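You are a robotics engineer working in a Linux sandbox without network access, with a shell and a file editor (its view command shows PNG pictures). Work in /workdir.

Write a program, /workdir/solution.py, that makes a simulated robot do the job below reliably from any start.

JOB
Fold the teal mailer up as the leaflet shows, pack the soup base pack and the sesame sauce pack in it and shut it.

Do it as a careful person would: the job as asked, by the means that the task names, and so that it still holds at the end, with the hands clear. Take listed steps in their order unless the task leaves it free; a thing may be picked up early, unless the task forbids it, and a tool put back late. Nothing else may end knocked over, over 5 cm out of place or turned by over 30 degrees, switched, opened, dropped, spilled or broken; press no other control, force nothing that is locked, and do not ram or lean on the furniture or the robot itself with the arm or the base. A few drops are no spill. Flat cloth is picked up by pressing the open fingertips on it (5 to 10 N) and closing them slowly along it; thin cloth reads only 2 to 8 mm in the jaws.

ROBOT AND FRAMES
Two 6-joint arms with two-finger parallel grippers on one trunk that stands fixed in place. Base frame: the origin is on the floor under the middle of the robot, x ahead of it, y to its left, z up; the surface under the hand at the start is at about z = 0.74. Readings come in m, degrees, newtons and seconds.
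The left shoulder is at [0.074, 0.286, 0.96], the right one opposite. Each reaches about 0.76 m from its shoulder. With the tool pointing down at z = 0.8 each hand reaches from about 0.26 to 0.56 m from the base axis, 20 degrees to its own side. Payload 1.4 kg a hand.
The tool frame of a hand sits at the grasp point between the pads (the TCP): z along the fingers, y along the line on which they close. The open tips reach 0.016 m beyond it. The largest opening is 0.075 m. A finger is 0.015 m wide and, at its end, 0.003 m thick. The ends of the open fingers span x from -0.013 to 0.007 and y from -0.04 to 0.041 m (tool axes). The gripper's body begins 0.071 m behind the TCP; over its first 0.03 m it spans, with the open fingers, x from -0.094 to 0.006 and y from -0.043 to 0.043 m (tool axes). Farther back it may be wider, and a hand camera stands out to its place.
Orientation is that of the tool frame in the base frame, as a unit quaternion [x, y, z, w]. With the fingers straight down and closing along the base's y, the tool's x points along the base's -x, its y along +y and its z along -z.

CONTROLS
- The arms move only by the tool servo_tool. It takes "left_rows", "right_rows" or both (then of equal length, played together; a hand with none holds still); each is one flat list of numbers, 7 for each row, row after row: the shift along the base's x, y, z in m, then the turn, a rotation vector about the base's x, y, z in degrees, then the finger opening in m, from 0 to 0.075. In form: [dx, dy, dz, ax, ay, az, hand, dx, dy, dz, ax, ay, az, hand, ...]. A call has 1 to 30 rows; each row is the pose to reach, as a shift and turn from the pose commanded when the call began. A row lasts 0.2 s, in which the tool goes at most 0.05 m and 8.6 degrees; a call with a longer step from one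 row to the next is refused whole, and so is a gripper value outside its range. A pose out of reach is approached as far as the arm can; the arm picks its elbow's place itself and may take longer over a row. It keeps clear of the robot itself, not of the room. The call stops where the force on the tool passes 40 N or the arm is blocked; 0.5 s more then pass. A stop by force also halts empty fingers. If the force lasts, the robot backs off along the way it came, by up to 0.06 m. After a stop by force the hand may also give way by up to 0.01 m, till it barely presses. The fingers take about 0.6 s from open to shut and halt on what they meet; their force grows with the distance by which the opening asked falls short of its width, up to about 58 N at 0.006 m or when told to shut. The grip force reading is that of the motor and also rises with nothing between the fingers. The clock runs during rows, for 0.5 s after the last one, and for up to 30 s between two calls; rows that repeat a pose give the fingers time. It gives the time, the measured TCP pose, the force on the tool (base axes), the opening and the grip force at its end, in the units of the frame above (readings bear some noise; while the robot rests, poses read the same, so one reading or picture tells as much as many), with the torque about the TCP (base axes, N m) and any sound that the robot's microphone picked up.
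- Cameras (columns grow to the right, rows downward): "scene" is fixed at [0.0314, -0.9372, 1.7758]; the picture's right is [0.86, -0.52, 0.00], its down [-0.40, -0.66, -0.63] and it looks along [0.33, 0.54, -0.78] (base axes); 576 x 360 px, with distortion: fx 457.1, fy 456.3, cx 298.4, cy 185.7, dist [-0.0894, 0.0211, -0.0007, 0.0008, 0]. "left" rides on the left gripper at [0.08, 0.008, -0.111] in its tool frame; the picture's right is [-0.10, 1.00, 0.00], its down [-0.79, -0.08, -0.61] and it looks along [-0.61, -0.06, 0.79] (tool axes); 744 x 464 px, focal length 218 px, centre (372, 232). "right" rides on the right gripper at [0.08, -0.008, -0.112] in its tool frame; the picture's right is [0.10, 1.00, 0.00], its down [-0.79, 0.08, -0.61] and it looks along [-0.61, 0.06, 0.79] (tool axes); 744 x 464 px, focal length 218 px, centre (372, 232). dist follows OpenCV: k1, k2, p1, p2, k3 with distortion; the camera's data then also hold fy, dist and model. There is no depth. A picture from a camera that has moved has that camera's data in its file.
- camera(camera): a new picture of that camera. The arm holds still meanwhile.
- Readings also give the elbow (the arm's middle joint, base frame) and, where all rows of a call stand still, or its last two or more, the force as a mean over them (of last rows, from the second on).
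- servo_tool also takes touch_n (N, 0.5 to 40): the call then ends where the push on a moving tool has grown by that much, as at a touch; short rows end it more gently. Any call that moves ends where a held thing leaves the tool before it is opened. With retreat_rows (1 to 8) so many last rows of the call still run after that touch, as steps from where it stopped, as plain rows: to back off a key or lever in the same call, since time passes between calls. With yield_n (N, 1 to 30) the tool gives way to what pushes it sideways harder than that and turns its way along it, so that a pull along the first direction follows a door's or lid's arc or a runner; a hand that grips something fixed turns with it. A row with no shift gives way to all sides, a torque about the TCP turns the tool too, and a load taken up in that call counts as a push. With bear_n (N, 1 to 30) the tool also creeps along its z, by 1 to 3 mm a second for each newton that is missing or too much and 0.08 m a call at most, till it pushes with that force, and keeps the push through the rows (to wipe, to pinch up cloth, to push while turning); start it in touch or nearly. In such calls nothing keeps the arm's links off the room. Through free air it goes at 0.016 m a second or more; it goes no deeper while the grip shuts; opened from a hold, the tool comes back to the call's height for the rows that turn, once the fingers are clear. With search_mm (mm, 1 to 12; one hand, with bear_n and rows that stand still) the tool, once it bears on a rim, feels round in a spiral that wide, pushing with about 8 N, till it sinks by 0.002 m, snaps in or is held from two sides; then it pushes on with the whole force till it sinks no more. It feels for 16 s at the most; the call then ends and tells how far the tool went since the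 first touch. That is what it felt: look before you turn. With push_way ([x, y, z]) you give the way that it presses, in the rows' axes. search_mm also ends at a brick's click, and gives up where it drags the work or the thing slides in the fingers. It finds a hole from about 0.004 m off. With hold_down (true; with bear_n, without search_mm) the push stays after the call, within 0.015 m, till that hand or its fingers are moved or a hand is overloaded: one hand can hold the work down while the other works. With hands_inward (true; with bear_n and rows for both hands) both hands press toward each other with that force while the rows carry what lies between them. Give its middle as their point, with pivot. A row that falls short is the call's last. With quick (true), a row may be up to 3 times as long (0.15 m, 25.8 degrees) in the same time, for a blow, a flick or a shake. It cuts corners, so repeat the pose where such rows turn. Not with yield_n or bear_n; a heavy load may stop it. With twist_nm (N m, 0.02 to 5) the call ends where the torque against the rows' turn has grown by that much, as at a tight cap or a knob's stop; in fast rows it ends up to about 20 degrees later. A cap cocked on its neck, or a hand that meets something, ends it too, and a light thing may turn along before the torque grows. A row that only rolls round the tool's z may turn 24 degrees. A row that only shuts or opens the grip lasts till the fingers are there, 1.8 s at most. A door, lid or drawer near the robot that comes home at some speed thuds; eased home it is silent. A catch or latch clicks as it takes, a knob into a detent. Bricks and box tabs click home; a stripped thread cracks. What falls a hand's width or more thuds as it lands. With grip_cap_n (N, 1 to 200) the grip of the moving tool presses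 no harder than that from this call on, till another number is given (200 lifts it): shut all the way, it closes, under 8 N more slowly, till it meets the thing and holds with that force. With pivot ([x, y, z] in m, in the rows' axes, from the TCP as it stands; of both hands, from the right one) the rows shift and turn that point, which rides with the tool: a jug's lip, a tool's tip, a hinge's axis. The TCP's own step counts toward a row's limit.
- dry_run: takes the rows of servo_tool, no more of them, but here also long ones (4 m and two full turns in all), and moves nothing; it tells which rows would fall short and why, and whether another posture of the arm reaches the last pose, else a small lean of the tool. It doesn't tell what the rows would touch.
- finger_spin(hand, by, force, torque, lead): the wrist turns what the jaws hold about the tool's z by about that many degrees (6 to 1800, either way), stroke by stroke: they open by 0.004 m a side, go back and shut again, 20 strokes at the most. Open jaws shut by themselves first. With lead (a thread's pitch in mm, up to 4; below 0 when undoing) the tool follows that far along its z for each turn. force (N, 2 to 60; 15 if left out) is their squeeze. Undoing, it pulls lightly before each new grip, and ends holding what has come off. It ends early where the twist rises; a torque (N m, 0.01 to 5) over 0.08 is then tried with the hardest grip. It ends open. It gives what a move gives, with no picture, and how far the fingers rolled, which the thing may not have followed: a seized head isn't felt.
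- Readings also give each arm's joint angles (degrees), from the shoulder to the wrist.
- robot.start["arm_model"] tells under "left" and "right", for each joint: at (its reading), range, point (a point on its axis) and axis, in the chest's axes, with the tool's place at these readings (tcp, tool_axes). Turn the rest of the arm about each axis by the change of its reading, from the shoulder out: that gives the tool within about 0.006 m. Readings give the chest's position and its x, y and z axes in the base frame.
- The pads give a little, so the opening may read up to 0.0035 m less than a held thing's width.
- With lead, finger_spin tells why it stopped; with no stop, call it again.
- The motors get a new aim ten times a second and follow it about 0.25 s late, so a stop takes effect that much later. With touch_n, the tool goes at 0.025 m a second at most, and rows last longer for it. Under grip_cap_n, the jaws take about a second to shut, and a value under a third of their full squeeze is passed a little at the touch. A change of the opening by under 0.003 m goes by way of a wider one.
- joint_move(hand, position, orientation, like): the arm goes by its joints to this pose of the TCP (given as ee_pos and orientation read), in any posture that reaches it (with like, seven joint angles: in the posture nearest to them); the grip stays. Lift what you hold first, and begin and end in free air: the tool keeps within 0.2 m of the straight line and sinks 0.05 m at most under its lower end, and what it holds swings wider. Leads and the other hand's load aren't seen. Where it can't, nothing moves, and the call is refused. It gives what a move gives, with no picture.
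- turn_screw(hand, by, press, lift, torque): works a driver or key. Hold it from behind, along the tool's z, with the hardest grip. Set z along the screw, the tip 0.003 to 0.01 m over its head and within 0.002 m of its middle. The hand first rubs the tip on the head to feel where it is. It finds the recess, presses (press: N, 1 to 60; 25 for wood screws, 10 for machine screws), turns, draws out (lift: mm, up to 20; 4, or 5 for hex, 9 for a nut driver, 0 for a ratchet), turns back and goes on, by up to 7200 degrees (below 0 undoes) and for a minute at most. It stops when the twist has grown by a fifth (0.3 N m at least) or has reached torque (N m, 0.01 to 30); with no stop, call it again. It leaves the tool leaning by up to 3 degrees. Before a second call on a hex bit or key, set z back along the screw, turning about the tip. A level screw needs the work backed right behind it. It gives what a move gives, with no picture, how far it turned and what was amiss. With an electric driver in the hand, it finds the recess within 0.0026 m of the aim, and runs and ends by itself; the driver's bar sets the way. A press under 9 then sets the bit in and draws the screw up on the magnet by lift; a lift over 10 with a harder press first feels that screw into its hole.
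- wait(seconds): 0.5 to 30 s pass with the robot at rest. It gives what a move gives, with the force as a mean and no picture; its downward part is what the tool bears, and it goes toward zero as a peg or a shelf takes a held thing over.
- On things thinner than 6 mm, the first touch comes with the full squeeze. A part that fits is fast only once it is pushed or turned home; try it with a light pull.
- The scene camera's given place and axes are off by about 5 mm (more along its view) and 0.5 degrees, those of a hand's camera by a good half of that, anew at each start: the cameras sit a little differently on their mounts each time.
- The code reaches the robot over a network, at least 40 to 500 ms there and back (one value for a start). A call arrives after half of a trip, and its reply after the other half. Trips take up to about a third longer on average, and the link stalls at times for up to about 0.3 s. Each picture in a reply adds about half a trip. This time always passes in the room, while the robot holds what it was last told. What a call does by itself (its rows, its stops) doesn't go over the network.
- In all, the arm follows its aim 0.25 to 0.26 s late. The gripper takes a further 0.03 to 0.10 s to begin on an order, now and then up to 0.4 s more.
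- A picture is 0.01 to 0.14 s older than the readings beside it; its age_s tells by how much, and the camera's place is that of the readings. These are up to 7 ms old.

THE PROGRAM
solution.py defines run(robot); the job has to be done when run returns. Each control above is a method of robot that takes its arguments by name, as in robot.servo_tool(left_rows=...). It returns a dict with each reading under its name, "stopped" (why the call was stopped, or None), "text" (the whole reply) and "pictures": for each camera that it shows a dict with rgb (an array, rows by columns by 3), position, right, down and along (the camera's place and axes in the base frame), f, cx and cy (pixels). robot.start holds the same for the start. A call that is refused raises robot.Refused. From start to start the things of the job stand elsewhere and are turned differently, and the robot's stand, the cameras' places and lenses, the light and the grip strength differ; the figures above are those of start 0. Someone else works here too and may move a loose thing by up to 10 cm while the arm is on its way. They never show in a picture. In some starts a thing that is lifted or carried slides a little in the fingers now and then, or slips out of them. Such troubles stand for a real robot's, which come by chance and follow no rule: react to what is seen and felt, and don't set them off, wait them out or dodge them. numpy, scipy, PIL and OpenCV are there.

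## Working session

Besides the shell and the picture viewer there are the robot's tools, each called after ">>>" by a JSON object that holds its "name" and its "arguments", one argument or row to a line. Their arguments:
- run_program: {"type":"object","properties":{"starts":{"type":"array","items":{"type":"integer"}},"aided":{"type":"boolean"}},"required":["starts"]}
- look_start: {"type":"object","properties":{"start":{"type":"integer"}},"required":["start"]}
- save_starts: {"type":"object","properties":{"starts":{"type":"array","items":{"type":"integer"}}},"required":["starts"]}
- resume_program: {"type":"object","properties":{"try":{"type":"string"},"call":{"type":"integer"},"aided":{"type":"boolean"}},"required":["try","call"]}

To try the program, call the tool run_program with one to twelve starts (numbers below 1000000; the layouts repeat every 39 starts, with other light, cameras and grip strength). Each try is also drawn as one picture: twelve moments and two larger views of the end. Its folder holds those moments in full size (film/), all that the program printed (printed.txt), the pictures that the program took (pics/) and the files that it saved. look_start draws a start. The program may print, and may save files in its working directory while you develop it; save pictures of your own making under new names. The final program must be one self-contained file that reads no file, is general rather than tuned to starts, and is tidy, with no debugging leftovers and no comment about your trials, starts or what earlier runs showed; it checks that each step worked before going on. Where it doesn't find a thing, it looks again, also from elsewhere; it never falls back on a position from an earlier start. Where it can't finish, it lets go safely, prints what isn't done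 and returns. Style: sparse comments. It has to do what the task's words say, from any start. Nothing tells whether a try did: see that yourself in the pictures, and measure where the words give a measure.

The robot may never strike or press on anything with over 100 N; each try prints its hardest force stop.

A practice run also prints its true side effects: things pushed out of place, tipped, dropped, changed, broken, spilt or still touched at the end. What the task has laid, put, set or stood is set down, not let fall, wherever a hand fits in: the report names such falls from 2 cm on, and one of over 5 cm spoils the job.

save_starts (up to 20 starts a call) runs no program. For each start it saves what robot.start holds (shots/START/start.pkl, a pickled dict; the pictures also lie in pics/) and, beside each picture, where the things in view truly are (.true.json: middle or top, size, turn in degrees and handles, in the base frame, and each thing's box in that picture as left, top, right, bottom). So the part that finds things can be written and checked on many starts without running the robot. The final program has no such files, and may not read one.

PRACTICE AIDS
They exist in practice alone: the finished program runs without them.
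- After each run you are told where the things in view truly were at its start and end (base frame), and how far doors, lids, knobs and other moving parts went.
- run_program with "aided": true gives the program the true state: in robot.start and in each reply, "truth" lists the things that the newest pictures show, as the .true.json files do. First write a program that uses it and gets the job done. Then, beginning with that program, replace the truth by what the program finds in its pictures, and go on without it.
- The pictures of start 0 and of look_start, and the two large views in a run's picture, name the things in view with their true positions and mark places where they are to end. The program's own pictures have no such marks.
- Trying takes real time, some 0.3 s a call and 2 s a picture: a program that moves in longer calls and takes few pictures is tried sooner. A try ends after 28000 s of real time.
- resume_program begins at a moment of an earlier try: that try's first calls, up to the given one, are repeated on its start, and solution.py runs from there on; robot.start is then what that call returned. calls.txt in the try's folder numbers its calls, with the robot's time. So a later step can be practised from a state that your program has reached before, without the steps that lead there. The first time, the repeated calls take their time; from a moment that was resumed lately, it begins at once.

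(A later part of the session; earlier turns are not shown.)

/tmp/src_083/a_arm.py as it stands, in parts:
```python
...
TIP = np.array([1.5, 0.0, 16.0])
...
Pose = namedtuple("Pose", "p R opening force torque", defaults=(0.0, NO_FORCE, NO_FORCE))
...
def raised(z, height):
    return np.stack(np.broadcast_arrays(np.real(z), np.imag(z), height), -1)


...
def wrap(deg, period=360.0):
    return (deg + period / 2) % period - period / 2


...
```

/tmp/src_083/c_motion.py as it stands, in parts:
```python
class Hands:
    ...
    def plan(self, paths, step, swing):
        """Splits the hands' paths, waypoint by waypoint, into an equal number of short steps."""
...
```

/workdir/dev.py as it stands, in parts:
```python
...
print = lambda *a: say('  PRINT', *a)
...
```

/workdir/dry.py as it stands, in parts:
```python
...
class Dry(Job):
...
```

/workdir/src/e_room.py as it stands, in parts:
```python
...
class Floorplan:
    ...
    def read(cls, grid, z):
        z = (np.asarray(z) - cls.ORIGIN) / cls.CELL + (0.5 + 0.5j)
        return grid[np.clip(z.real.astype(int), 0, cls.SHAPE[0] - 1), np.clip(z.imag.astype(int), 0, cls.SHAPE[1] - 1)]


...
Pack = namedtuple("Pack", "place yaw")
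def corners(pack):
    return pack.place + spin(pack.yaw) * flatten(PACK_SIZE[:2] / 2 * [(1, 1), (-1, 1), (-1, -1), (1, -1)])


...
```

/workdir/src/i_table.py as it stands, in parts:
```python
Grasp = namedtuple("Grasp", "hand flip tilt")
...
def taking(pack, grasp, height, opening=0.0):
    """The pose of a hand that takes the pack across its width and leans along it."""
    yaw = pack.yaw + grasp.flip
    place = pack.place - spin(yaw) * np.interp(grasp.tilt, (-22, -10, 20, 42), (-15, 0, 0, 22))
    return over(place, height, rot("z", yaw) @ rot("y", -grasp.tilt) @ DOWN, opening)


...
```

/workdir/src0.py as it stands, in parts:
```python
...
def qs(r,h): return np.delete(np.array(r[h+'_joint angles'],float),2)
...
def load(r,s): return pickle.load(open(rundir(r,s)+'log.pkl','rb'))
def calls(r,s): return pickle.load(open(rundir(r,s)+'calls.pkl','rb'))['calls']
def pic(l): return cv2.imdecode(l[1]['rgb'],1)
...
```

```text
truly, at the start (base frame, m): teal mailer middle [0.383, -0.143, 0.741], turned -102.0 degrees; soup base pack middle [0.399, 0.137, 0.748], turned -157.0 degrees; teal mailer inside top [0.387, -0.144, 0.743], turned -102.0 degrees; sesame sauce pack middle [0.575, 0.073, 0.748], turned -116.0 degrees; teal mailer right outer wall middle [0.358, -0.259, 0.741], turned to -0.0 degrees (shut 90.0, open 0.0); teal mailer right front ear middle [0.282, -0.232, 0.741], turned to -0.0 degrees (shut 90.0, open 0.0); teal mailer front wall middle [0.304, -0.126, 0.741], turned to 0.0 degrees (shut 90.0, open 0.0); teal mailer right wall top middle [0.351, -0.291, 0.741], turned to -0.0 degrees (shut 90.0, open 0.0); teal mailer right back ear middle [0.438, -0.265, 0.741], turned to 0.0 degrees (shut 90.0, open 0.0); teal mailer back wall middle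 [0.462, -0.16, 0.741], turned to -0.0 degrees (shut 90.0, open 0.0); teal mailer right inner wall middle [0.344, -0.322, 0.741], turned to -0.0 degrees (shut 90.0, open 0.0); teal mailer left front ear middle [0.327, -0.021, 0.741], turned to -0.0 degrees (shut 90.0, open 0.0); teal mailer left outer wall middle [0.407, -0.028, 0.741], turned to -0.0 degrees (shut 90.0, open 0.0); teal mailer right lid wing middle [0.519, -0.273, 0.741], turned to 0.0 degrees (shut 90.0, open 0.0); teal mailer lid middle [0.54, -0.177, 0.741], turned to -0.0 degrees (shut 90.0, open 0.0); teal mailer left back ear middle [0.483, -0.055, 0.741], turned to 0.0 degrees (shut 90.0, open 0.0)
truly, at the end (base frame, m): teal mailer middle [0.415, -0.055, 0.741], turned -97.0 degrees; soup base pack middle [0.323, -0.627, 0.748], turned 137.0 degrees; teal mailer inside top [0.419, -0.055, 0.743], turned -97.0 degrees; sesame sauce pack middle [0.342, -0.571, 0.748], turned 137.0 degrees; teal mailer right lid wing middle [0.451, -0.159, 0.851], turned to 0.1 degrees (shut 90.0, open 0.0); teal mailer right wall top middle [0.405, -0.14, 0.801], turned to 80.9 degrees (shut 90.0, open 0.0); teal mailer right front ear middle [0.373, -0.136, 0.772], turned to 89.4 degrees (shut 90.0, open 0.0); teal mailer right outer wall middle [0.404, -0.143, 0.771], turned to 89.6 degrees (shut 90.0, open 0.0); teal mailer right inner wall middle [0.405, -0.136, 0.773], turned to 98.3 degrees (shut 90.0, open 0.0); teal mailer tuck flap middle [0.46, -0.061, 0.926], turned to -0.4 degrees (shut 90.0, open 0.0); teal mailer lid middle [0.463, -0.061, 0.85], turned to 1.5 degrees (shut 90.0, open 0.0); teal mailer left lid wing middle [0.475, 0.037, 0.851], turned to 0.2 degrees (shut 90.0, open 0.0);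 teal mailer front wall middle [0.361, -0.048, 0.771], turned to 84.6 degrees (shut 90.0, open 0.0); teal mailer left wall top middle [0.426, 0.03, 0.801], turned to 81.1 degrees (shut 90.0, open 0.0); teal mailer left front ear middle [0.394, 0.033, 0.772], turned to 89.4 degrees (shut 90.0, open 0.0); teal mailer left outer wall middle [0.426, 0.033, 0.771], turned to 89.6 degrees (shut 90.0, open 0.0)
truly, parts that move: teal mailer right outer wall turns from 90 (shut) to 0 (open) degrees: -0 at the start, -0 to 90.4 on the way, 89.6 at the end; teal mailer right front ear turns from 90 (shut) to 0 (open) degrees: -0 at the start, -12.8 to 147.4 on the way, 89.4 at the end; teal mailer front wall turns from 90 (shut) to 0 (open) degrees: 0 at the start, 0 to 142.6 on the way, 84.6 at the end; teal mailer right wall top turns from 90 (shut) to 0 (open) degrees: -0 at the start, -0 to 98 on the way, 80.9 at the end; teal mailer right back ear turns from 90 (shut) to 0 (open) degrees: 0 at the start, -1 to 147.2 on the way, 89.5 at the end; teal mailer back wall turns from 90 (shut) to 0 (open) degrees: -0 at the start, -0 to 90.9 on the way, 90.9 at the end; teal mailer right inner wall turns from 90 (shut) to 0 (open) degrees: -0 at the start, -0 to 113.8 on the way, 98.3 at the end; teal mailer left front ear turns from 90 (shut) to 0 (open) degrees: -0 at the start, -12.8 to 149.4 on the way, 89.4 at the end

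start 297: the program ran to its end; ended at 1176 s after 613 calls; force stops 0; side effects: none; picture: runs/084_start297/film.png
truly, at the start (base frame, m): teal mailer middle [0.378, -0.252, 0.741], turned -103.0 degrees; soup base pack middle [0.312, -0.002, 0.748], turned -120.0 degrees; teal mailer inside top [0.381, -0.253, 0.743], turned -103.0 degrees; sesame sauce pack middle [0.464, 0.075, 0.748], turned 176.0 degrees; teal mailer front wall middle [0.299, -0.233, 0.741], turned to 0.0 degrees (shut 90.0, open 0.0); teal mailer right front ear middle [0.276, -0.338, 0.741], turned to -0.0 degrees (shut 90.0, open 0.0); teal mailer left front ear middle [0.325, -0.129, 0.741], turned to -0.0 degrees (shut 90.0, open 0.0); teal mailer right outer wall middle [0.351, -0.367, 0.741], turned to -0.0 degrees (shut 90.0, open 0.0); teal mailer left outer wall middle [0.404, -0.137, 0.741], turned to -0.0 degrees (shut 90.0, open 0.0); teal mailer back wall middle [0.457, -0.27, 0.741], turned to -0.0 degrees (shut 90.0, open 0.0); teal mailer right wall top middle [0.343, -0.399, 0.741], turned to -0.0 degrees (shut 90.0, open 0.0); teal mailer left wall top middle [0.412, -0.105, 0.741], turned to -0.0 degrees (shut 90.0, open 0.0); teal mailer right back ear middle [0.431, -0.374, 0.741], turned to 0.0 degrees (shut 90.0, open 0.0); teal mailer left back ear middle [0.48, -0.165, 0.741], turned to 0.0 degrees (shut 90.0, open 0.0); teal mailer right inner wall middle [0.336, -0.43, 0.741], turned to -0.0 degrees (shut 90.0, open 0.0); teal mailer left inner wall middle [0.419, -0.074, 0.741], turned to -0.0 degrees (shut 90.0, open 0.0)
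truly, at the end (base frame, m): teal mailer right wall top middle [0.415, -0.134, 0.801], turned to 80.0 degrees (shut 90.0, open 0.0); teal mailer left wall top middle [0.433, 0.036, 0.801], turned to 78.7 degrees (shut 90.0, open 0.0); teal mailer left front ear middle [0.401, 0.039, 0.772], turned to 89.4 degrees (shut 90.0, open 0.0); teal mailer right front ear middle [0.383, -0.131, 0.772], turned to 89.4 degrees (shut 90.0, open 0.0); teal mailer right lid wing middle [0.417, -0.126, 0.777], turned to 90.5 degrees (shut 90.0, open 0.0); teal mailer left lid wing middle [0.433, 0.028, 0.777], turned to 89.0 degrees (shut 90.0, open 0.0); teal mailer right inner wall middle [0.415, -0.13, 0.773], turned to 99.2 degrees (shut 90.0, open 0.0); teal mailer left inner wall middle [0.432, 0.032, 0.773], turned to 100.5 degrees (shut 90.0, open 0.0); teal mailer right outer wall middle [0.414, -0.137, 0.771], turned to 89.6 degrees (shut 90.0, open 0.0); teal mailer left outer wall middle [0.433, 0.039, 0.771], turned to 89.6 degrees (shut 90.0, open 0.0); teal mailer lid middle [0.424, -0.049, 0.798], turned to 91.4 degrees (shut 90.0, open 0.0); teal mailer front wall middle [0.369, -0.043, 0.771], turned to 83.8 degrees (shut 90.0, open 0.0); teal mailer tuck flap middle [0.375, -0.044, 0.77], turned to 88.1 degrees (shut 90.0, open 0.0); teal mailer back wall middle [0.474, -0.054, 0.771], turned to 91.3 degrees (shut 90.0, open 0.0); leaflet middle [0.78, -0.212, 0.873], turned -98.0 degrees
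truly, parts that move: teal mailer front wall turns from 90 (shut) to 0 (open) degrees: 0 at the start, 0 to 141.8 on the way, 83.8 at the end; teal mailer right front ear turns from 90 (shut) to 0 (open) degrees: -0 at the start, -11.1 to 146.8 on the way, 89.4 at the end; teal mailer left front ear turns from 90 (shut) to 0 (open) degrees: -0 at the start, -11.1 to 149.9 on the way, 89.4 at the end; teal mailer right outer wall turns from 90 (shut) to 0 (open) degrees: -0 at the start, -0 to 90.4 on the way, 89.6 at the end; teal mailer left outer wall turns from 90 (shut) to 0 (open) degrees: -0 at the start, -0.1 to 90.4 on the way, 89.6 at the end; teal mailer back wall turns from 90 (shut) to 0 (open) degrees: -0 at the start, -0 to 91.3 on the way, 91.3 at the end; teal mailer right wall top turns from 90 (shut) to 0 (open) degrees: -0 at the start, -0.1 to 96.2 on the way, 80 at the end; teal mailer left wall top turns from 90 (shut) to 0 (open) degrees: -0 at the start, -0.6 to 92 on the way, 78.7 at the end

start 300: the program ran to its end; ended at 1321 s after 645 calls; force stops 0; side effects: none; picture: runs/084_start300/film.png
truly, at the start (base frame, m): teal mailer middle [0.445, -0.275, 0.741], turned -93.0 degrees; soup base pack middle [0.353, 0.014, 0.748], turned 18.0 degrees; teal mailer inside top [0.449, -0.275, 0.743], turned -93.0 degrees; sesame sauce pack middle [0.55, 0.011, 0.748], turned 158.0 degrees; teal mailer front wall middle [0.364, -0.271, 0.741], turned to 0.0 degrees (shut 90.0, open 0.0); teal mailer right front ear middle [0.36, -0.378, 0.741], turned to -0.0 degrees (shut 90.0, open 0.0); teal mailer left front ear middle [0.37, -0.164, 0.741], turned to -0.0 degrees (shut 90.0, open 0.0); teal mailer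 right outer wall middle [0.439, -0.393, 0.741], turned to -0.0 degrees (shut 90.0, open 0.0); teal mailer right wall top middle [0.437, -0.425, 0.741], turned to -0.0 degrees (shut 90.0, open 0.0); teal mailer right inner wall middle [0.436, -0.457, 0.741], turned to -0.0 degrees (shut 90.0, open 0.0); teal mailer left outer wall middle [0.45, -0.157, 0.741], turned to -0.0 degrees (shut 90.0, open 0.0); teal mailer back wall middle [0.526, -0.279, 0.741], turned to -0.0 degrees (shut 90.0, open 0.0); teal mailer right back ear middle [0.519, -0.386, 0.741], turned to 0.0 degrees (shut 90.0, open 0.0); teal mailer left wall top middle [0.452, -0.124, 0.741], turned to -0.0 degrees (shut 90.0, open 0.0); teal mailer left inner wall middle [0.453, -0.092, 0.741], turned to -0.0 degrees (shut 90.0, open 0.0); teal mailer left back ear middle [0.529, -0.171, 0.741], turned to 0.0 degrees (shut 90.0, open 0.0)
truly, at the end (base frame, m): teal mailer middle [0.427, -0.047, 0.741], turned -96.0 degrees; teal mailer right wall top middle [0.419, -0.132, 0.801], turned to 80.4 degrees (shut 90.0, open 0.0); teal mailer left wall top middle [0.435, 0.037, 0.801], turned to 79.9 degrees (shut 90.0, open 0.0); teal mailer right front ear middle [0.387, -0.129, 0.772], turned to 89.4 degrees (shut 90.0, open 0.0); teal mailer left front ear middle [0.404, 0.041, 0.772], turned to 89.4 degrees (shut 90.0, open 0.0); teal mailer right lid wing middle [0.421, -0.124, 0.777], turned to 90.0 degrees (shut 90.0, open 0.0); teal mailer right inner wall middle [0.419, -0.128, 0.773], turned to 98.8 degrees (shut 90.0, open 0.0); teal mailer right outer wall middle [0.418, -0.135, 0.771], turned to 89.6 degrees (shut 90.0, open 0.0); teal mailer left lid wing middle [0.436, 0.03, 0.777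], turned to 89.0 degrees (shut 90.0, open 0.0); teal mailer left inner wall middle [0.435, 0.034, 0.773], turned to 99.3 degrees (shut 90.0, open 0.0); teal mailer left outer wall middle [0.436, 0.041, 0.771], turned to 89.6 degrees (shut 90.0, open 0.0); teal mailer lid middle [0.427, -0.047, 0.798], turned to 91.4 degrees (shut 90.0, open 0.0); teal mailer front wall middle [0.373, -0.042, 0.771], turned to 84.0 degrees (shut 90.0, open 0.0); teal mailer tuck flap middle [0.378, -0.043, 0.77], turned to 88.1 degrees (shut 90.0, open 0.0); teal mailer back wall middle [0.478, -0.052, 0.771], turned to 91.3 degrees (shut 90.0, open 0.0)
truly, parts that move: teal mailer front wall turns from 90 (shut) to 0 (open) degrees: 0 at the start, 0 to 141.8 on the way, 84 at the end; teal mailer right front ear turns from 90 (shut) to 0 (open) degrees: -0 at the start, -11.1 to 147.2 on the way, 89.4 at the end; teal mailer left front ear turns from 90 (shut) to 0 (open) degrees: -0 at the start, -11.1 to 149.4 on the way, 89.4 at the end; teal mailer right outer wall turns from 90 (shut) to 0 (open) degrees: -0 at the start, -0 to 90.4 on the way, 89.6 at the end; teal mailer right wall top turns from 90 (shut) to 0 (open) degrees: -0 at the start, -0.1 to 97.1 on the way, 80.4 at the end; teal mailer right inner wall turns from 90 (shut) to 0 (open) degrees: -0 at the start, -0 to 107.7 on the way, 98.8 at the end; teal mailer left outer wall turns from 90 (shut) to 0 (open) degrees: -0 at the start, -0 to 90.4 on the way, 89.6 at the end; teal mailer back wall turns from 90 (shut) to 0 (open) degrees: -0 at the start, -0 to 91.3 on the way, 91.3 at the end

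start 301: the program ran to its end; ended at 1189 s after 616 calls; force stops 0; side effects: none; picture: runs/084_start301/film.png
truly, at the start (base frame, m): teal mailer middle [0.388, -0.143, 0.741], turned -84.0 degrees; soup base pack middle [0.434, 0.145, 0.748], turned -129.0 degrees; teal mailer inside top [0.392, -0.143, 0.743], turned -84.0 degrees; sesame sauce pack middle [0.585, 0.073, 0.748], turned 158.0 degrees; teal mailer front wall middle [0.308, -0.152, 0.741], turned to 0.0 degrees (shut 90.0, open 0.0); teal mailer left front ear middle [0.298, -0.045, 0.741], turned to -0.0 degrees (shut 90.0, open 0.0); teal mailer right front ear middle [0.32, -0.258, 0.741], turned to -0.0 degrees (shut 90.0, open 0.0); teal mailer left outer wall middle [0.376, -0.026, 0.741], turned to -0.0 degrees (shut 90.0, open 0.0); teal mailer right outer wall middle [0.401, -0.26, 0.741], turned to -0.0 degrees (shut 90.0, open 0.0); teal mailer left wall top middle [0.372, 0.007, 0.741], turned to -0.0 degrees (shut 90.0, open 0.0); teal mailer back wall middle [0.469, -0.134, 0.741], turned to -0.0 degrees (shut 90.0, open 0.0); teal mailer right wall top middle [0.404, -0.293, 0.741], turned to -0.0 degrees (shut 90.0, open 0.0); teal mailer left back ear middle [0.456, -0.028, 0.741], turned to 0.0 degrees (shut 90.0, open 0.0); teal mailer left inner wall middle [0.369, 0.039, 0.741], turned to -0.0 degrees (shut 90.0, open 0.0); teal mailer right back ear middle [0.479, -0.241, 0.741], turned to 0.0 degrees (shut 90.0, open 0.0); teal mailer right inner wall middle [0.407, -0.325, 0.741], turned to -0.0 degrees (shut 90.0, open 0.0)
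truly, at the end (base frame, m): teal mailer middle [0.426, -0.04, 0.741], turned -96.0 degrees; teal mailer right wall top middle [0.417, -0.125, 0.801], turned to 79.7 degrees (shut 90.0, open 0.0); teal mailer left wall top middle [0.436, 0.044, 0.801], turned to 78.6 degrees (shut 90.0, open 0.0); teal mailer right front ear middle [0.385, -0.121, 0.772], turned to 89.4 degrees (shut 90.0, open 0.0); teal mailer left front ear middle [0.403, 0.048, 0.772], turned to 89.4 degrees (shut 90.0, open 0.0); teal mailer right lid wing middle [0.419, -0.117, 0.777], turned to 90.5 degrees (shut 90.0, open 0.0); teal mailer right inner wall middle [0.418, -0.121, 0.773], turned to 99.5 degrees (shut 90.0, open 0.0); teal mailer right outer wall middle [0.417, -0.128, 0.771], turned to 89.6 degrees (shut 90.0, open 0.0); teal mailer left lid wing middle [0.436, 0.036, 0.777], turned to 89.3 degrees (shut 90.0, open 0.0); teal mailer left inner wall middle [0.435, 0.041, 0.773], turned to 100.6 degrees (shut 90.0, open 0.0); teal mailer left outer wall middle [0.436, 0.048, 0.771], turned to 89.6 degrees (shut 90.0, open 0.0); teal mailer lid middle [0.427, -0.04, 0.798], turned to 91.3 degrees (shut 90.0, open 0.0); teal mailer front wall middle [0.372, -0.034, 0.77], turned to 82.8 degrees (shut 90.0, open 0.0); teal mailer tuck flap middle [0.378, -0.035, 0.77], turned to 88.0 degrees (shut 90.0, open 0.0); teal mailer back wall middle [0.477, -0.046, 0.771], turned to 91.3 degrees (shut 90.0, open 0.0)
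truly, parts that move: teal mailer front wall turns from 90 (shut) to 0 (open) degrees: 0 at the start, -0.1 to 141 on the way, 82.8 at the end; teal mailer left front ear turns from 90 (shut) to 0 (open) degrees: -0 at the start, -9.4 to 148.8 on the way, 89.4 at the end; teal mailer right front ear turns from 90 (shut) to 0 (open) degrees: -0 at the start, -9.4 to 146.1 on the way, 89.4 at the end; teal mailer left outer wall turns from 90 (shut) to 0 (open) degrees: -0 at the start, -0.1 to 90.4 on the way, 89.6 at the end; teal mailer right outer wall turns from 90 (shut) to 0 (open) degrees: -0 at the start, -0 to 90.4 on the way, 89.6 at the end; teal mailer left wall top turns from 90 (shut) to 0 (open) degrees: -0 at the start, -0.2 to 95 on the way, 78.6 at the end; teal mailer back wall turns from 90 (shut) to 0 (open) degrees: -0 at the start, -0 to 91.3 on the way, 91.3 at the end; teal mailer right wall top turns from 90 (shut) to 0 (open) degrees: -0 at the start, -0 to 95.2 on the way, 79.7 at the end
```

```bash
cd /workdir; ./lb 84 | sed -E 's/\{[^}]*\}//g; s/\[L[^]]*tilt2[0-9]\]//g; s/[0-9]+://g'; ./ll 084 295 | grep -v ' look' | tail -22 | cut -c1-250
```

```text
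start273 calibrate pick pick . . . . . calibrate front  crease  drag back  drag ears1  ears-1  side1 *  side-1 *  pack_i pick pack_i pick tuck  wing1  wing-1  lid  <DONE 608 time 1193.0 cpu 66>
start276 calibrate pick pick pick pick . . . . . . . . . . calibrate front  crease  back  drag ears1  ears-1  side1 *  side-1 *  pack_i pick pack_i pick tuck  wing1  wing-1  lid <!! 658 ['stopped in row 9 (right hand): held thing left tool; commanded pose is now measured one']>  <DONE 675 time 1404.7 cpu 69>
start279 calibrate pick pick <pack is not between fingers> pick pick . . . . . . calibrate front  crease  drag back  drag ears1  ears-1  side1 *  side-1 *  pack_i pick pack_i pick tuck  wing1  wing-1  lid  <DONE 663 time 1312.1 cpu 69>
start282 calibrate pick <soup base pack has been moved> pick pick pick . . . . . calibrate front  drag crease  back  drag ears1  ears-1  side1 *  side-1 *  pack_i pick pack_i pick tuck  wing1  wing-1  lid  <DONE 644 time 1317.6 cpu 67>
start286 calibrate pick pick . . calibrate front  crease  back  drag ears1  ears-1  side1 *  side-1 *  pack_i pick pack_i pick tuck  wing1  wing-1  lid <!! 549 ['stopped in row 1 (right hand): held thing left tool; commanded pose is now measured one']>  <DONE 564 time 1206.3 cpu 59>
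start288 calibrate pick pick pick pick . . . . . . . calibrate front  crease  drag back  drag ears1  ears-1  side1 *  side-1 *  pack_i pick pack_i pick tuck  wing1  wing-1  lid <!! 644 ['stopped in row 8 (right hand): held thing left tool; commanded pose is now measured one']>  <DONE 661 time 1256.5 cpu 68>
start289 calibrate pick pick <pack is not between fingers> pick . . . . calibrate front  crease  drag back  drag ears1  ears-1  side1 *  side-1 *  pack_i pick pack_i pick tuck  wing1  wing-1  lid  <DONE 630 time 1244.7 cpu 67>
start294 calibrate pick pick . . calibrate front  drag  crease  drag  back  drag ears1  ears-1  side1 *  side-1 *  pack_i pick pack_i pick tuck  wing1  wing-1  lid <!! 582 ['stopped in row 1 (right hand): held thing left tool; commanded pose is now measured one']>  <DONE 596 time 1281.2 cpu 67>
start295 calibrate pick pick . . calibrate mis3.4 front  crease  drag  back  drag ears1  ears-1  side1 *  side-1 *  pack_i pick <soup base pack lies elsewhere> pack_i rake <no hand can get at soup base pack> pack_i rake <no hand can get at soup base pack> pack_i <QUIT>
start297 calibrate pick pick <pack is not between fingers> pick . . . . calibrate front  crease  back  drag ears1  ears-1  side1 *  side-1 *  pack_i pick pack_i pick tuck  wing1  wing-1  lid  <DONE 613 time 1176.2 cpu 62>
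start300 calibrate pick pick . . . . . calibrate front  crease  drag back  drag ears1  ears-1  side1 *  side-1 *  pack_i pick pack_i pick tuck  wing1  wing-1  wing-1 lid  <DONE 645 time 1320.5 cpu 67>
start301 calibrate pick <pack is not between fingers> pick pick pick . . . calibrate front  crease  back  drag ears1  ears-1  side1 *  side-1 *  pack_i pick pack_i pick tuck  wing1  wing-1  lid  <DONE 616 time 1188.3 cpu 63>
294 t598 raise_back  
310 t662 drag 405-45j -94  
324 t692 fold_ears 1  
344 t756 fold_ears -1  
367 t830 roll_side 1  
  !! 388 ['heard: click']
400 t904 roll_side -1  
  !! 422 ['heard: click']
434 t977 pack_in soup  0  
434 t977 pick soup  (right,180,8) {'soup': (323, -627, 8, 137, 0), 'sesa': (342, -571, 8, 137, 0)} (425-462j,156)
  PRINT Trying to put the soup base pack in: the soup base pack lies elsewhere
437 t985 back_off  
449 t1002 pack_in soup  0  
449 t1002 rake soup  {'soup': (323, -627, 8, 137, 0), 'sesa': (342, -571, 8, 137, 0)} (341-621j,138)
  PRINT Trying to put the soup base pack in: no hand can get at the soup base pack
449 t1002 back_off  
472 t1036 pack_in soup  0  
472 t1036 rake soup  {'soup': (323, -627, 8, 137, 0), 'sesa': (342, -571, 8, 137, 0)} (341-625j,139)
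  PRINT Trying to put the soup base pack in: no hand can get at the soup base pack
472 t1036 back_off  
495 t1070 pack_in soup  0  
QUIT
```

```bash
cd /workdir && for s in 279 289 297 301 282 295; do grep -E 'pick|put_down|PRINT' runs/084_start$s/log.txt | head -8 | cut -c1-170; echo; done; ./ll 084 300 | tail -12 | cut -c1-200; python3 - <<'E'
from src0 import *
L=load(84,295)['log']
ims=[]
for l in L:
    P={t['name'][:4]:(t['centre'],t['yaw']) for t in l[2] or [] if t['name'].endswith('pack')}
    if 425<l[4]<450 or 100<l[4]<135: print(l[0],l[4],P)
    if 434<l[4]<448: ims.append(cv2.resize(pic(l)[...,::-1],(744,464)))
cv2.imwrite('v/a.png',np.vstack([np.hstack(ims[:2]),np.hstack(ims[2:4])]))
E
```

```text
90 t121 pick soup  (right,0,8) {'soup': (422, 45, 8, 79, 0), 'sesa': (531, 128, 8, 175, 0)} (424+34j,78)
102 t137 put_down soup  (430-500j,-28) (right,0,8)  
109 t150 pick sesam (left,180,20) {'soup': (446, -484, 8, -27, 0), 'sesa': (531, 128, 8, 175, 0)} (533+111j,173)
  PRINT Trying to set the packs aside: the pack is not between the fingers
131 t182 pick sesam (left,180,8) {'soup': (446, -484, 8, -27, 0), 'sesa': (476, 165, 8, 171, 0)} (477+147j,170)
143 t197 put_down sesam (380+0j,-43) (left,0,8)  
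150 t206 pick sesam (right,180,8) {'soup': (446, -484, 8, -27, 0), 'sesa': (384, 14, 8, 139, 0)} (382+2j,137)
162 t223 put_down sesam (520-405j,-13) (right,0,8)  

88 t122 pick soup  (right,0,8) {'soup': (379, -44, 8, 74, 0), 'sesa': (536, -43, 8, -96, 0)} (389-38j,75)
97 t136 put_down soup  (405-585j,-40) (right,0,8)  
104 t148 pick sesam (right,180,-10) {'soup': (386, -590, 8, -41, 0), 'sesa': (536, -43, 8, -96, 0)} (550-36j,88)
  PRINT Trying to set the packs aside: the pack is not between the fingers
134 t190 pick sesam (right,0,42) {'soup': (386, -590, 8, -41, 0), 'sesa': (555, -37, 8, -95, 0)} (563-28j,84)
144 t204 put_down sesam (335-685j,-54) (right,0,42)  
473 t902 pick soup  (right,180,8) {'soup': (386, -590, 8, -41, 0), 'sesa': (313, -685, 8, 125, 0)} (405-584j,141)
499 t945 pick sesam (right,180,8) {'soup': (404, -49, 11, 85, 0), 'sesa': (313, -685, 8, 125, 0)} (336-683j,125)

88 t117 pick soup  (right,0,8) {'soup': (312, -2, 8, -120, 0), 'sesa': (464, 75, 8, 176, 0)} (306+3j,60)
100 t132 put_down soup  (470-525j,-29) (right,0,8)  
107 t144 pick sesam (right,180,30) {'soup': (475, -529, 8, 152, 0), 'sesa': (464, 75, 8, 176, 0)} (457+81j,176)
  PRINT Trying to set the packs aside: the pack is not between the fingers
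131 t177 pick sesam (right,0,20) {'soup': (475, -529, 8, 152, 0), 'sesa': (412, 78, 8, -168, 0)} (409+80j,11)
141 t191 put_down sesam (335-575j,-45) (right,0,20)  
452 t843 pick soup  (right,180,8) {'soup': (475, -529, 8, 152, 0), 'sesa': (335, -575, 8, 135, 0)} (472-527j,152)
479 t884 pick sesam (right,180,8) {'soup': (416, -47, 11, -97, 0), 'sesa': (335, -575, 8, 135, 0)} (331-572j,135)

90 t119 pick soup  (right,0,30) {'soup': (434, 145, 8, -129, 0), 'sesa': (585, 73, 8, 158, 0)} (426+144j,51)
  PRINT Trying to set the packs aside: the pack is not between the fingers
114 t153 pick soup  (right,0,42) {'soup': (480, 92, 8, -133, 0), 'sesa': (585, 73, 8, 158, 0)} (473+91j,46)
123 t166 put_down soup  (420-470j,-25) (right,0,42)  
130 t178 pick sesam (left,180,30) {'soup': (433, -469, 8, 154, 0), 'sesa': (585, 73, 8, 158, 0)} (581+71j,158)
138 t190 put_down sesam (380+10j,-42) (left,0,30)  
145 t199 pick sesam (right,180,8) {'soup': (433, -469, 8, 154, 0), 'sesa': (390, 12, 11, 138, 0)} (384+7j,138)
155 t213 put_down sesam (320-555j,-44) (right,0,8)  

89 t126 pick soup  (right,0,8) {'soup': (268, 76, 8, 109, 0), 'sesa': (441, 189, 8, -17, 0)} (275+74j,108)
  PRINT Trying to set the packs aside: the soup base pack has been moved
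114 t164 pick soup  (right,0,20) {'soup': (282, 154, 8, 110, 0), 'sesa': (441, 189, 8, -17, 0)} (289+148j,110)
123 t179 put_down soup  (420-450j,-23) (right,0,20)  
131 t194 pick sesam (left,180,8) {'soup': (416, -448, 8, -22, 0), 'sesa': (441, 189, 8, -17, 0)} (446+185j,163)
141 t208 put_down sesam (385+25j,-40) (left,0,8)  
148 t217 pick sesam (right,180,8) {'soup': (416, -448, 8, -22, 0), 'sesa': (380, 27, 11, -39, 0)} (386+24j,140)
158 t232 put_down sesam (290-515j,-43) (right,0,8)  

90 t151 pick soup  (right,0,30) {'soup': (399, 137, 8, -157, 0), 'sesa': (575, 73, 8, -116, 0)} (390+147j,24)
100 t169 put_down soup  (425-460j,-24) (right,0,30)  
107 t184 pick sesam (right,0,42) {'soup': (412, -466, 8, 154, 0), 'sesa': (575, 73, 8, -116, 0)} (574+86j,67)
117 t202 put_down sesam (350-565j,-42) (right,0,42)  
434 t977 pick soup  (right,180,8) {'soup': (323, -627, 8, 137, 0), 'sesa': (342, -571, 8, 137, 0)} (425-462j,156)
  PRINT Trying to put the soup base pack in: the soup base pack lies elsewhere
  PRINT Trying to put the soup base pack in: no hand can get at the soup base pack
  PRINT Trying to put the soup base pack in: no hand can get at the soup base pack

  look19 514 (420,-49,-97) err(0.1,-1.5,-0.1) fr=84 ba=91 q 0.74 
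514 t998 bend_tuck {'soup': (414, -47, 11, 83, 0), 'sesa': (413, -46, 28, -97, 0)} 
  look20 539 (425,-47,-96) err(0.2,-0.4,-0.1) fr=83 ba=89 tu=72 q 0.74 
539 t1056 bend_wing 1  
  look21 570 (426,-46,-95) err(-0.0,0.8,0.1) fr=83 ba=87 tu=71 w+=89 q 0.69 
570 t1137 bend_wing -1  
  look22 599 (427,-50,-96) err(0.0,-2.1,-0.3) fr=84 ba=89 tu=70 w+=92 w-=82 q 0.70 
599 t1215 bend_wing -1  
  look23 622 (427,-48,-96) err(0.7,-0.2,-0.1) fr=84 ba=89 tu=70 w+=90 w-=90 q 0.69 
622 t1270 shut_lid  
  look24 645 (433,-49,-96) err(0.6,-1.3,-0.1) fr=83 ba=92 li=91 tu=112 w+=103(90) w-=105(89) q 0.83 
DONE 645 time 1320.5 cpu 67
right 107 {'soup': ([0.412, -0.466, 0.748], 154.0), 'sesa': ([0.575, 0.073, 0.748], -116.0)}
right 110 {'soup': ([0.412, -0.466, 0.748], 154.0), 'sesa': ([0.575, 0.073, 0.748], -116.0)}
right 125 {'soup': ([0.323, -0.627, 0.748], 137.0), 'sesa': ([0.342, -0.571, 0.748], 137.0)}
left 128 {'soup': ([0.323, -0.627, 0.748], 137.0), 'sesa': ([0.342, -0.571, 0.748], 137.0)}
right 129 {'soup': ([0.323, -0.627, 0.748], 137.0), 'sesa': ([0.342, -0.571, 0.748], 137.0)}
left 429 {'soup': ([0.323, -0.627, 0.748], 137.0), 'sesa': ([0.342, -0.571, 0.748], 137.0)}
right 430 {'soup': ([0.323, -0.627, 0.748], 137.0), 'sesa': ([0.342, -0.571, 0.748], 137.0)}
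left 433 {'soup': ([0.323, -0.627, 0.748], 137.0), 'sesa': ([0.342, -0.571, 0.748], 137.0)}
right 434 {'soup': ([0.323, -0.627, 0.748], 137.0), 'sesa': ([0.342, -0.571, 0.748], 137.0)}
right 437 {'soup': ([0.323, -0.627, 0.748], 137.0), 'sesa': ([0.342, -0.571, 0.748], 137.0)}
left 444 {'soup': ([0.323, -0.627, 0.748], 137.0), 'sesa': ([0.342, -0.571, 0.748], 137.0)}
right 445 {'soup': ([0.323, -0.627, 0.748], 137.0), 'sesa': ([0.342, -0.571, 0.748], 137.0)}
left 448 {'soup': ([0.323, -0.627, 0.748], 137.0), 'sesa': ([0.342, -0.571, 0.748], 137.0)}
right 449 {'soup': ([0.323, -0.627, 0.748], 137.0), 'sesa': ([0.342, -0.571, 0.748], 137.0)}Traceback (most recent call last):
  File "<stdin>", line 8, in <module>
    return _nx.concatenate(arrs, 0, dtype=dtype, casting=casting)
           ~~~~~~~~~~~~~~~^^^^^^^^^^^^^^^^^^^^^^^^^^^^^^^^^^^^^^^
ValueError: all the input array dimensions except for the concatenation axis must match exactly, but along dimension 1, the array at index 0 has size 1488 and the array at index 1 has size 744
```

View /workdir/v/a.png

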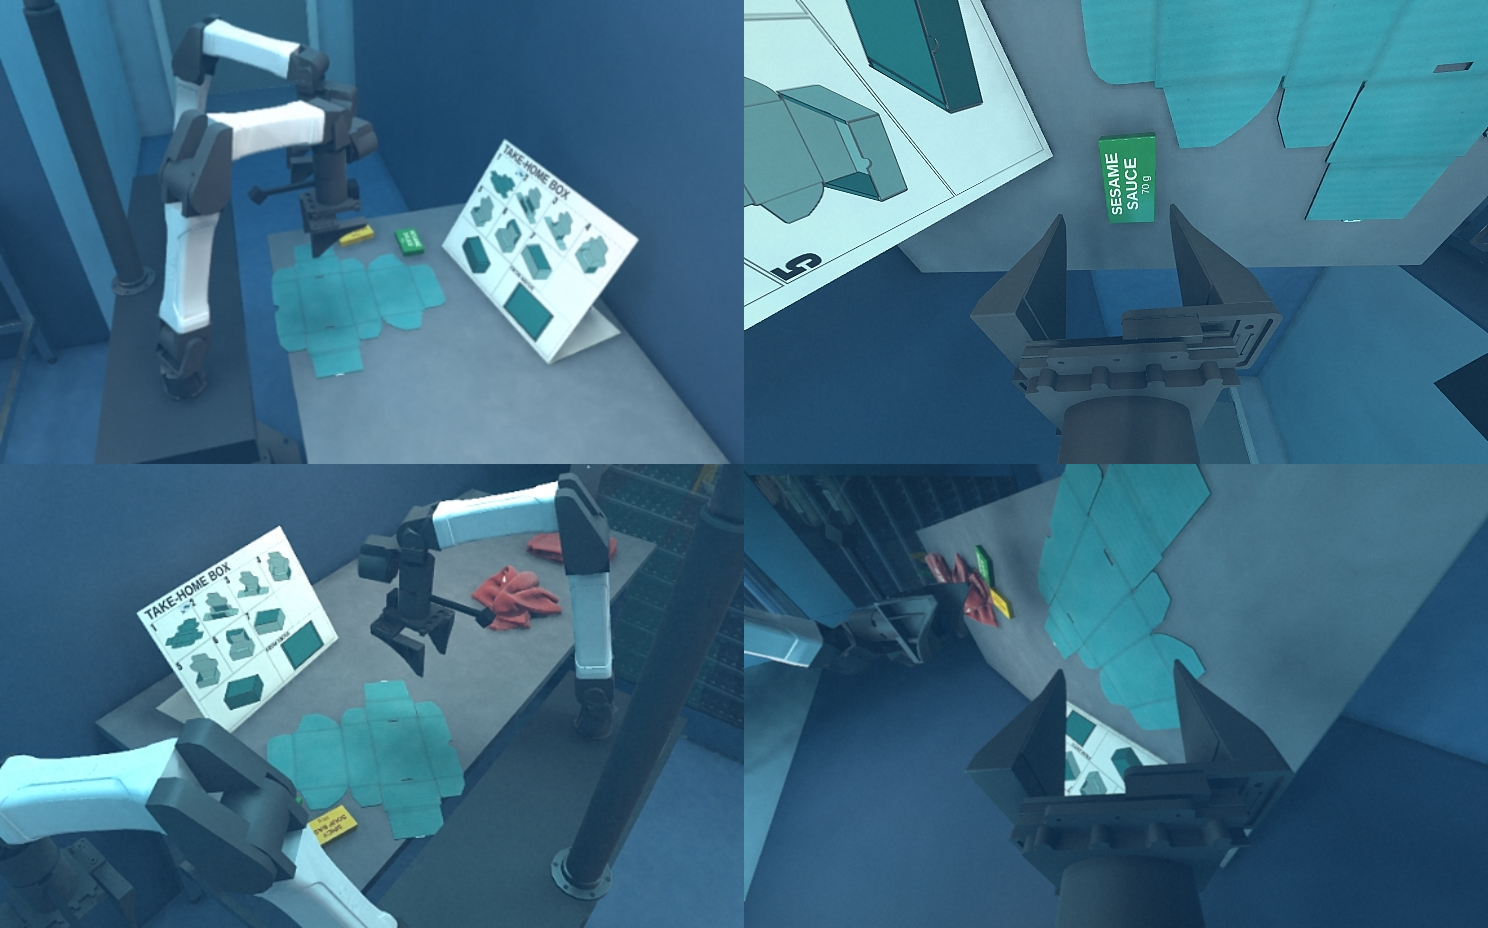

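```bash
cd /workdir && python3 - <<'E'
from src0 import *
import re
from dry import Dry
b=Dry()
def dip(hand,p0,g0,p1,g1):
    a,e=taking(p0,g0,34),taking(p1,g1,34); b.goal[hand]=a
    local=(raised(corners(p0),29)-a.p)@a.R
    rows=b.rows(b.plan({hand:[e]},20,7),20)[hand]
    return min((g.p+local@g.R.T)[:,2].min() for _,g in rows)
out=[]
for d in sorted(glob.glob('runs/0[78]*/log.txt')):
    T=open(d).read().split('\n')
    for l,m in zip(T,T[1:]):
        a=re.match(r'\d+ t\d+ pick (\w+) +\((\w+),(\d+),(-?\d+)\) (\{.*\}) \((\S+j),(-?\d+)\)',l); e=re.match(r'\d+ t\d+ put_down \w+ +\((\S+j),(-?\d+)\) \((\w+),(\d+),(-?\d+)\)',m)
        if a and e:
            out.append((round(dip(a[2],Pack(complex(a[6]),int(a[7])),Grasp(a[2],int(a[3]),int(a[4])),Pack(complex(e[1]),int(e[2])),Grasp(e[3],int(e[4]),int(e[5])))),d[5:-8],a[1],a[2],int(a[4]),round(wrap(int(e[2])+int(e[4])-int(a[7])-int(a[3])))))
print(len(out)); print(*sorted(out)[:28],sep='\n')
E
```

```text
228
(5, '078_start55', 'sesam', 'right', -22, 129)
(7, '075_start65', 'soup', 'right', -22, 112)
(7, '078_start65', 'soup', 'right', -22, 112)
(17, '083_start270', 'sesam', 'right', 42, -141)
(18, '075_start75', 'sesam', 'right', 42, -138)
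(19, '073_start11', 'soup', 'right', -22, 53)
(19, '079_start128', 'soup', 'right', -22, 53)
(21, '077_start115', 'sesam', 'right', 30, -173)
(22, '073_start27', 'sesam', 'right', 42, -35)
(22, '075_start41', 'sesam', 'right', 30, -160)
(22, '079_start144', 'sesam', 'right', 42, -34)
(22, '084_start289', 'sesam', 'right', 42, -138)
(22, '084_start300', 'sesam', 'right', 42, -34)
(23, '076_start40', 'soup', 'right', 42, -123)
(23, '083_start235', 'soup', 'right', 42, -122)
(24, '075_start69', 'sesam', 'left', 42, 35)
(24, '079_start150', 'sesam', 'right', 30, -145)
(25, '073_start33', 'sesam', 'right', 30, -144)
(25, '076_start44', 'sesam', 'left', 30, -85)
(25, '076_start44', 'soup', 'right', 42, -29)
(25, '077_start94', 'sesam', 'right', 30, -141)
(25, '083_start264', 'sesam', 'left', 42, 34)
(26, '075_start41', 'soup', 'right', 42, -36)
(26, '075_start47', 'sesam', 'right', 8, 132)
(26, '076_start59', 'sesam', 'right', 42, -47)
(26, '077_start63', 'sesam', 'right', 30, -41)
(26, '083_start236', 'sesam', 'left', 20, 51)
(26, '083_start236', 'soup', 'right', 42, -35)
```

```bash
cd /workdir && python3 - <<'E'
from src0 import *
for r,s,a,b in ((84,295,110,125),(83,238,113,126)):
    for c in calls(r,s):
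        if a<=c['n']<=b:
            h=c['hands'][0]; G,P=Pose(*c['goal'][h]),Pose(*c['pose'][h])
            print(c['n'],c['at'][0],np.round(P.p+P.R@TIP),'goal',np.round(G.p+G.R@TIP),'q',np.round(qs(c['reply'],h)),'o',round(P.opening),c['truth'][1])
import os
print('tilts of carried packs')
out=[]
for d in sorted(glob.glob('runs/0[78]*')):
    if int(d[5:8])<77 or not os.path.exists(d+'/calls.pkl'): continue
    C=pickle.load(open(d+'/calls.pkl','rb'))['calls']
    for a,c in zip(C,C[1:]):
        if a['at'][0].startswith('pick') and c['at'][0].startswith(('put_down','pack_in')):
            h=c['hands'][0]; G=Pose(*a['goal'][h]); tilt=np.degrees(np.arccos(-G.R[2,2]))
            hi=lambda c:max(c['truth'][1].items(),key=lambda kv:kv[1][2])
            n,v=hi(a); w=c['truth'][1][n]
            out.append((round(tilt),v[2],v[4],w[2],w[4],d[5:]))
for t in sorted({o[0] for o in out}): 
    O=[o for o in out if o[0]==t]; print(t,len(O),sorted(O,key=lambda o:-o[4])[:5])
E
```

```text
111 pick:1636 [565.  65.  35.] goal [562.  65.  32.] q [ 29.  67.  52.  26.  66. -26.] o 75 {'soup': (412, -466, 8, 154, 0), 'sesa': (575, 73, 8, -116, 0)}
112 settle:498 [560.  64.  28.] goal [562.  65.  32.] q [ 29.  67.  54.  25.  66. -26.] o 75 {'soup': (412, -466, 8, 154, 0), 'sesa': (575, 73, 8, -116, 0)}
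113 settle:498 [561.  64.  30.] goal [562.  65.  32.] q [ 29.  67.  53.  26.  66. -26.] o 75 {'soup': (412, -466, 8, 154, 0), 'sesa': (575, 73, 8, -116, 0)}
114 settle:498 [563.  63.  33.] goal [562.  65.  32.] q [ 29.  67.  53.  26.  66. -26.] o 75 {'soup': (412, -466, 8, 154, 0), 'sesa': (575, 73, 8, -116, 0)}
115 pick:1638 [564.  65.  11.] goal [562.  65.   5.] q [ 29.  69.  53.  23.  66. -26.] o 75 {'soup': (412, -466, 8, 154, 0), 'sesa': (575, 73, 8, -116, 0)}
116 pick:1639 [564.  65.  10.] goal [562.  65.   5.] q [ 29.  69.  53.  23.  66. -26.] o 52 {'soup': (412, -466, 8, 154, 0), 'sesa': (576, 73, 9, -116, 0)}
117 pick:1643 [558.  59.  22.] goal [562.  65.  34.] q [ 29.  68.  52.  28.  66. -26.] o 52 {'soup': (412, -466, 8, 154, 0), 'sesa': (569, 70, 21, -116, 2)}
118 put_down:1682 [ 353. -490.   34.] goal [ 355. -494.   34.] q [-35.  16. 148. -22.  87.  -1.] o 52 {'soup': (361, -566, 8, 148, 0), 'sesa': (360, -504, 29, 148, 8)}
119 put_down:1682 [ 333. -544.   35.] goal [ 334. -550.   34.] q [-43.  18. 144. -21.  89.   2.] o 52 {'soup': (323, -620, 8, 137, 0), 'sesa': (335, -561, 29, 137, 8)}
120 put_down:1683 [ 341. -553.   18.] goal [ 334. -550.    5.] q [-43.  24. 144. -30.  89.   2.] o 52 {'soup': (324, -625, 8, 136, 0), 'sesa': (343, -571, 14, 136, 5)}
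121 let_go:1653 [ 341. -553.   18.] goal [ 334. -550.    5.] q [-43.  24. 144. -30.  89.   2.] o 52 {'soup': (324, -625, 8, 136, 0), 'sesa': (343, -571, 14, 136, 5)}
122 let_go:1655 [ 341. -553.   18.] goal [ 334. -550.    5.] q [-43.  24. 144. -30.  89.   2.] o 75 {'soup': (323, -627, 8, 137, 0), 'sesa': (342, -571, 8, 137, 0)}
123 put_down:1685 [ 334. -548.   92.] goal [ 334. -550.   90.] q [-43.   6. 140.  -6.  89.   2.] o 75 {'soup': (323, -627, 8, 137, 0), 'sesa': (342, -571, 8, 137, 0)}
113 pick:1634 [453. 127.  36.] goal [454. 127.  32.] q [ 48.  63.  54.  36. 101.  27.] o 75 {'soup': (416, -457, 8, -24, 0), 'sesa': (466, 126, 8, -158, 0)}
114 settle:498 [454. 126.  33.] goal [454. 127.  32.] q [ 48.  63.  54.  36. 101.  27.] o 75 {'soup': (416, -457, 8, -24, 0), 'sesa': (466, 126, 8, -158, 0)}
115 settle:498 [454. 127.  30.] goal [454. 127.  32.] q [ 48.  64.  54.  36. 101.  26.] o 75 {'soup': (416, -457, 8, -24, 0), 'sesa': (466, 126, 8, -158, 0)}
116 settle:498 [453. 128.  31.] goal [454. 127.  32.] q [ 48.  63.  54.  36. 101.  27.] o 75 {'soup': (416, -457, 8, -24, 0), 'sesa': (466, 126, 8, -158, 0)}
117 pick:1636 [456. 128.   7.] goal [454. 127.   5.] q [ 48.  66.  55.  33. 101.  26.] o 75 {'soup': (416, -457, 8, -24, 0), 'sesa': (466, 126, 8, -158, 0)}
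118 pick:1637 [456. 128.   4.] goal [454. 127.   5.] q [ 48.  66.  54.  33. 101.  26.] o 52 {'soup': (416, -457, 8, -24, 0), 'sesa': (466, 127, 9, -158, 0)}
119 pick:1641 [450. 124.  17.] goal [454. 127.  34.] q [ 48.  66.  52.  38. 101.  26.] o 52 {'soup': (416, -457, 8, -24, 0), 'sesa': (461, 122, 21, -158, 2)}
120 put_down:1680 [ 356. -454.   29.] goal [ 358. -456.   34.] q [-28.  17. 139.  -3.  91.   5.] o 52 {'soup': (418, -516, 8, 24, 0), 'sesa': (357, -459, 27, 149, 9)}
121 put_down:1680 [ 341. -546.   27.] goal [ 343. -553.   34.] q [-42.  23. 129.  -1.  90.   3.] o 52 {'soup': (432, -545, 8, 58, 0), 'sesa': (339, -553, 25, 137, 9)}
122 put_down:1681 [ 351. -558.   11.] goal [ 343. -553.    5.] q [-43.  27. 130.  -8.  90.   2.] o 52 {'soup': (440, -550, 8, 68, 0), 'sesa': (350, -564, 11, 137, 3)}
123 let_go:1651 [ 351. -558.   11.] goal [ 343. -553.    5.] q [-43.  27. 130.  -8.  90.   2.] o 52 {'soup': (440, -550, 8, 68, 0), 'sesa': (350, -564, 10, 137, 2)}
124 let_go:1653 [ 350. -557.    9.] goal [ 343. -553.    5.] q [-43.  28. 130.  -8.  90.   2.] o 75 {'soup': (440, -550, 8, 68, 0), 'sesa': (350, -564, 8, 137, 0)}
125 put_down:1683 [ 340. -551.   82.] goal [ 343. -553.   90.] q [-43.  14. 125.  12.  90.   2.] o 75 {'soup': (440, -550, 8, 68, 0), 'sesa': (350, -564, 8, 137, 0)}
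tilts of carried packs
0 10 [(0, 29, 1, 10, 4, '078_start53'), (0, 30, 1, 35, 2, '077_start62'), (0, 28, 1, 33, 1, '078_start53'), (0, 34, 0, 36, 1, '079_start150'), (0, 33, 1, 36, 1, '083_start238')]
8 165 [(8, 35, 4, 40, 3, '077_start70'), (8, 33, 1, 34, 3, '077_start71'), (8, 33, 1, 37, 3, '077_start71'), (8, 32, 3, 37, 3, '083_start259'), (8, 32, 2, 39, 2, '077_start68')]
10 1 [(10, 32, 0, 32, 4, '079_start150')]
20 19 [(20, 30, 1, 33, 1, '077_start45'), (20, 26, 2, 31, 1, '077_start68'), (20, 27, 1, 35, 1, '077_start71'), (20, 28, 1, 37, 1, '077_start73'), (20, 29, 1, 35, 1, '079_start120')]
22 3 [(22, 27, 1, 33, 8, '078_start55'), (22, 29, 2, 34, 3, '078_start65'), (22, 31, 0, 35, 1, '079_start128')]
30 17 [(30, 21, 2, 27, 9, '083_start238'), (30, 25, 2, 37, 2, '077_start115'), (30, 26, 2, 36, 2, '077_start63'), (30, 29, 1, 38, 2, '077_start94'), (30, 24, 2, 37, 2, '079_start150')]
42 18 [(42, 21, 2, 29, 8, '084_start295'), (42, 27, 2, 34, 4, '079_start144'), (42, 27, 2, 33, 4, '084_start289'), (42, 27, 1, 31, 4, '084_start300'), (42, 21, 2, 31, 2, '077_start61')]
```

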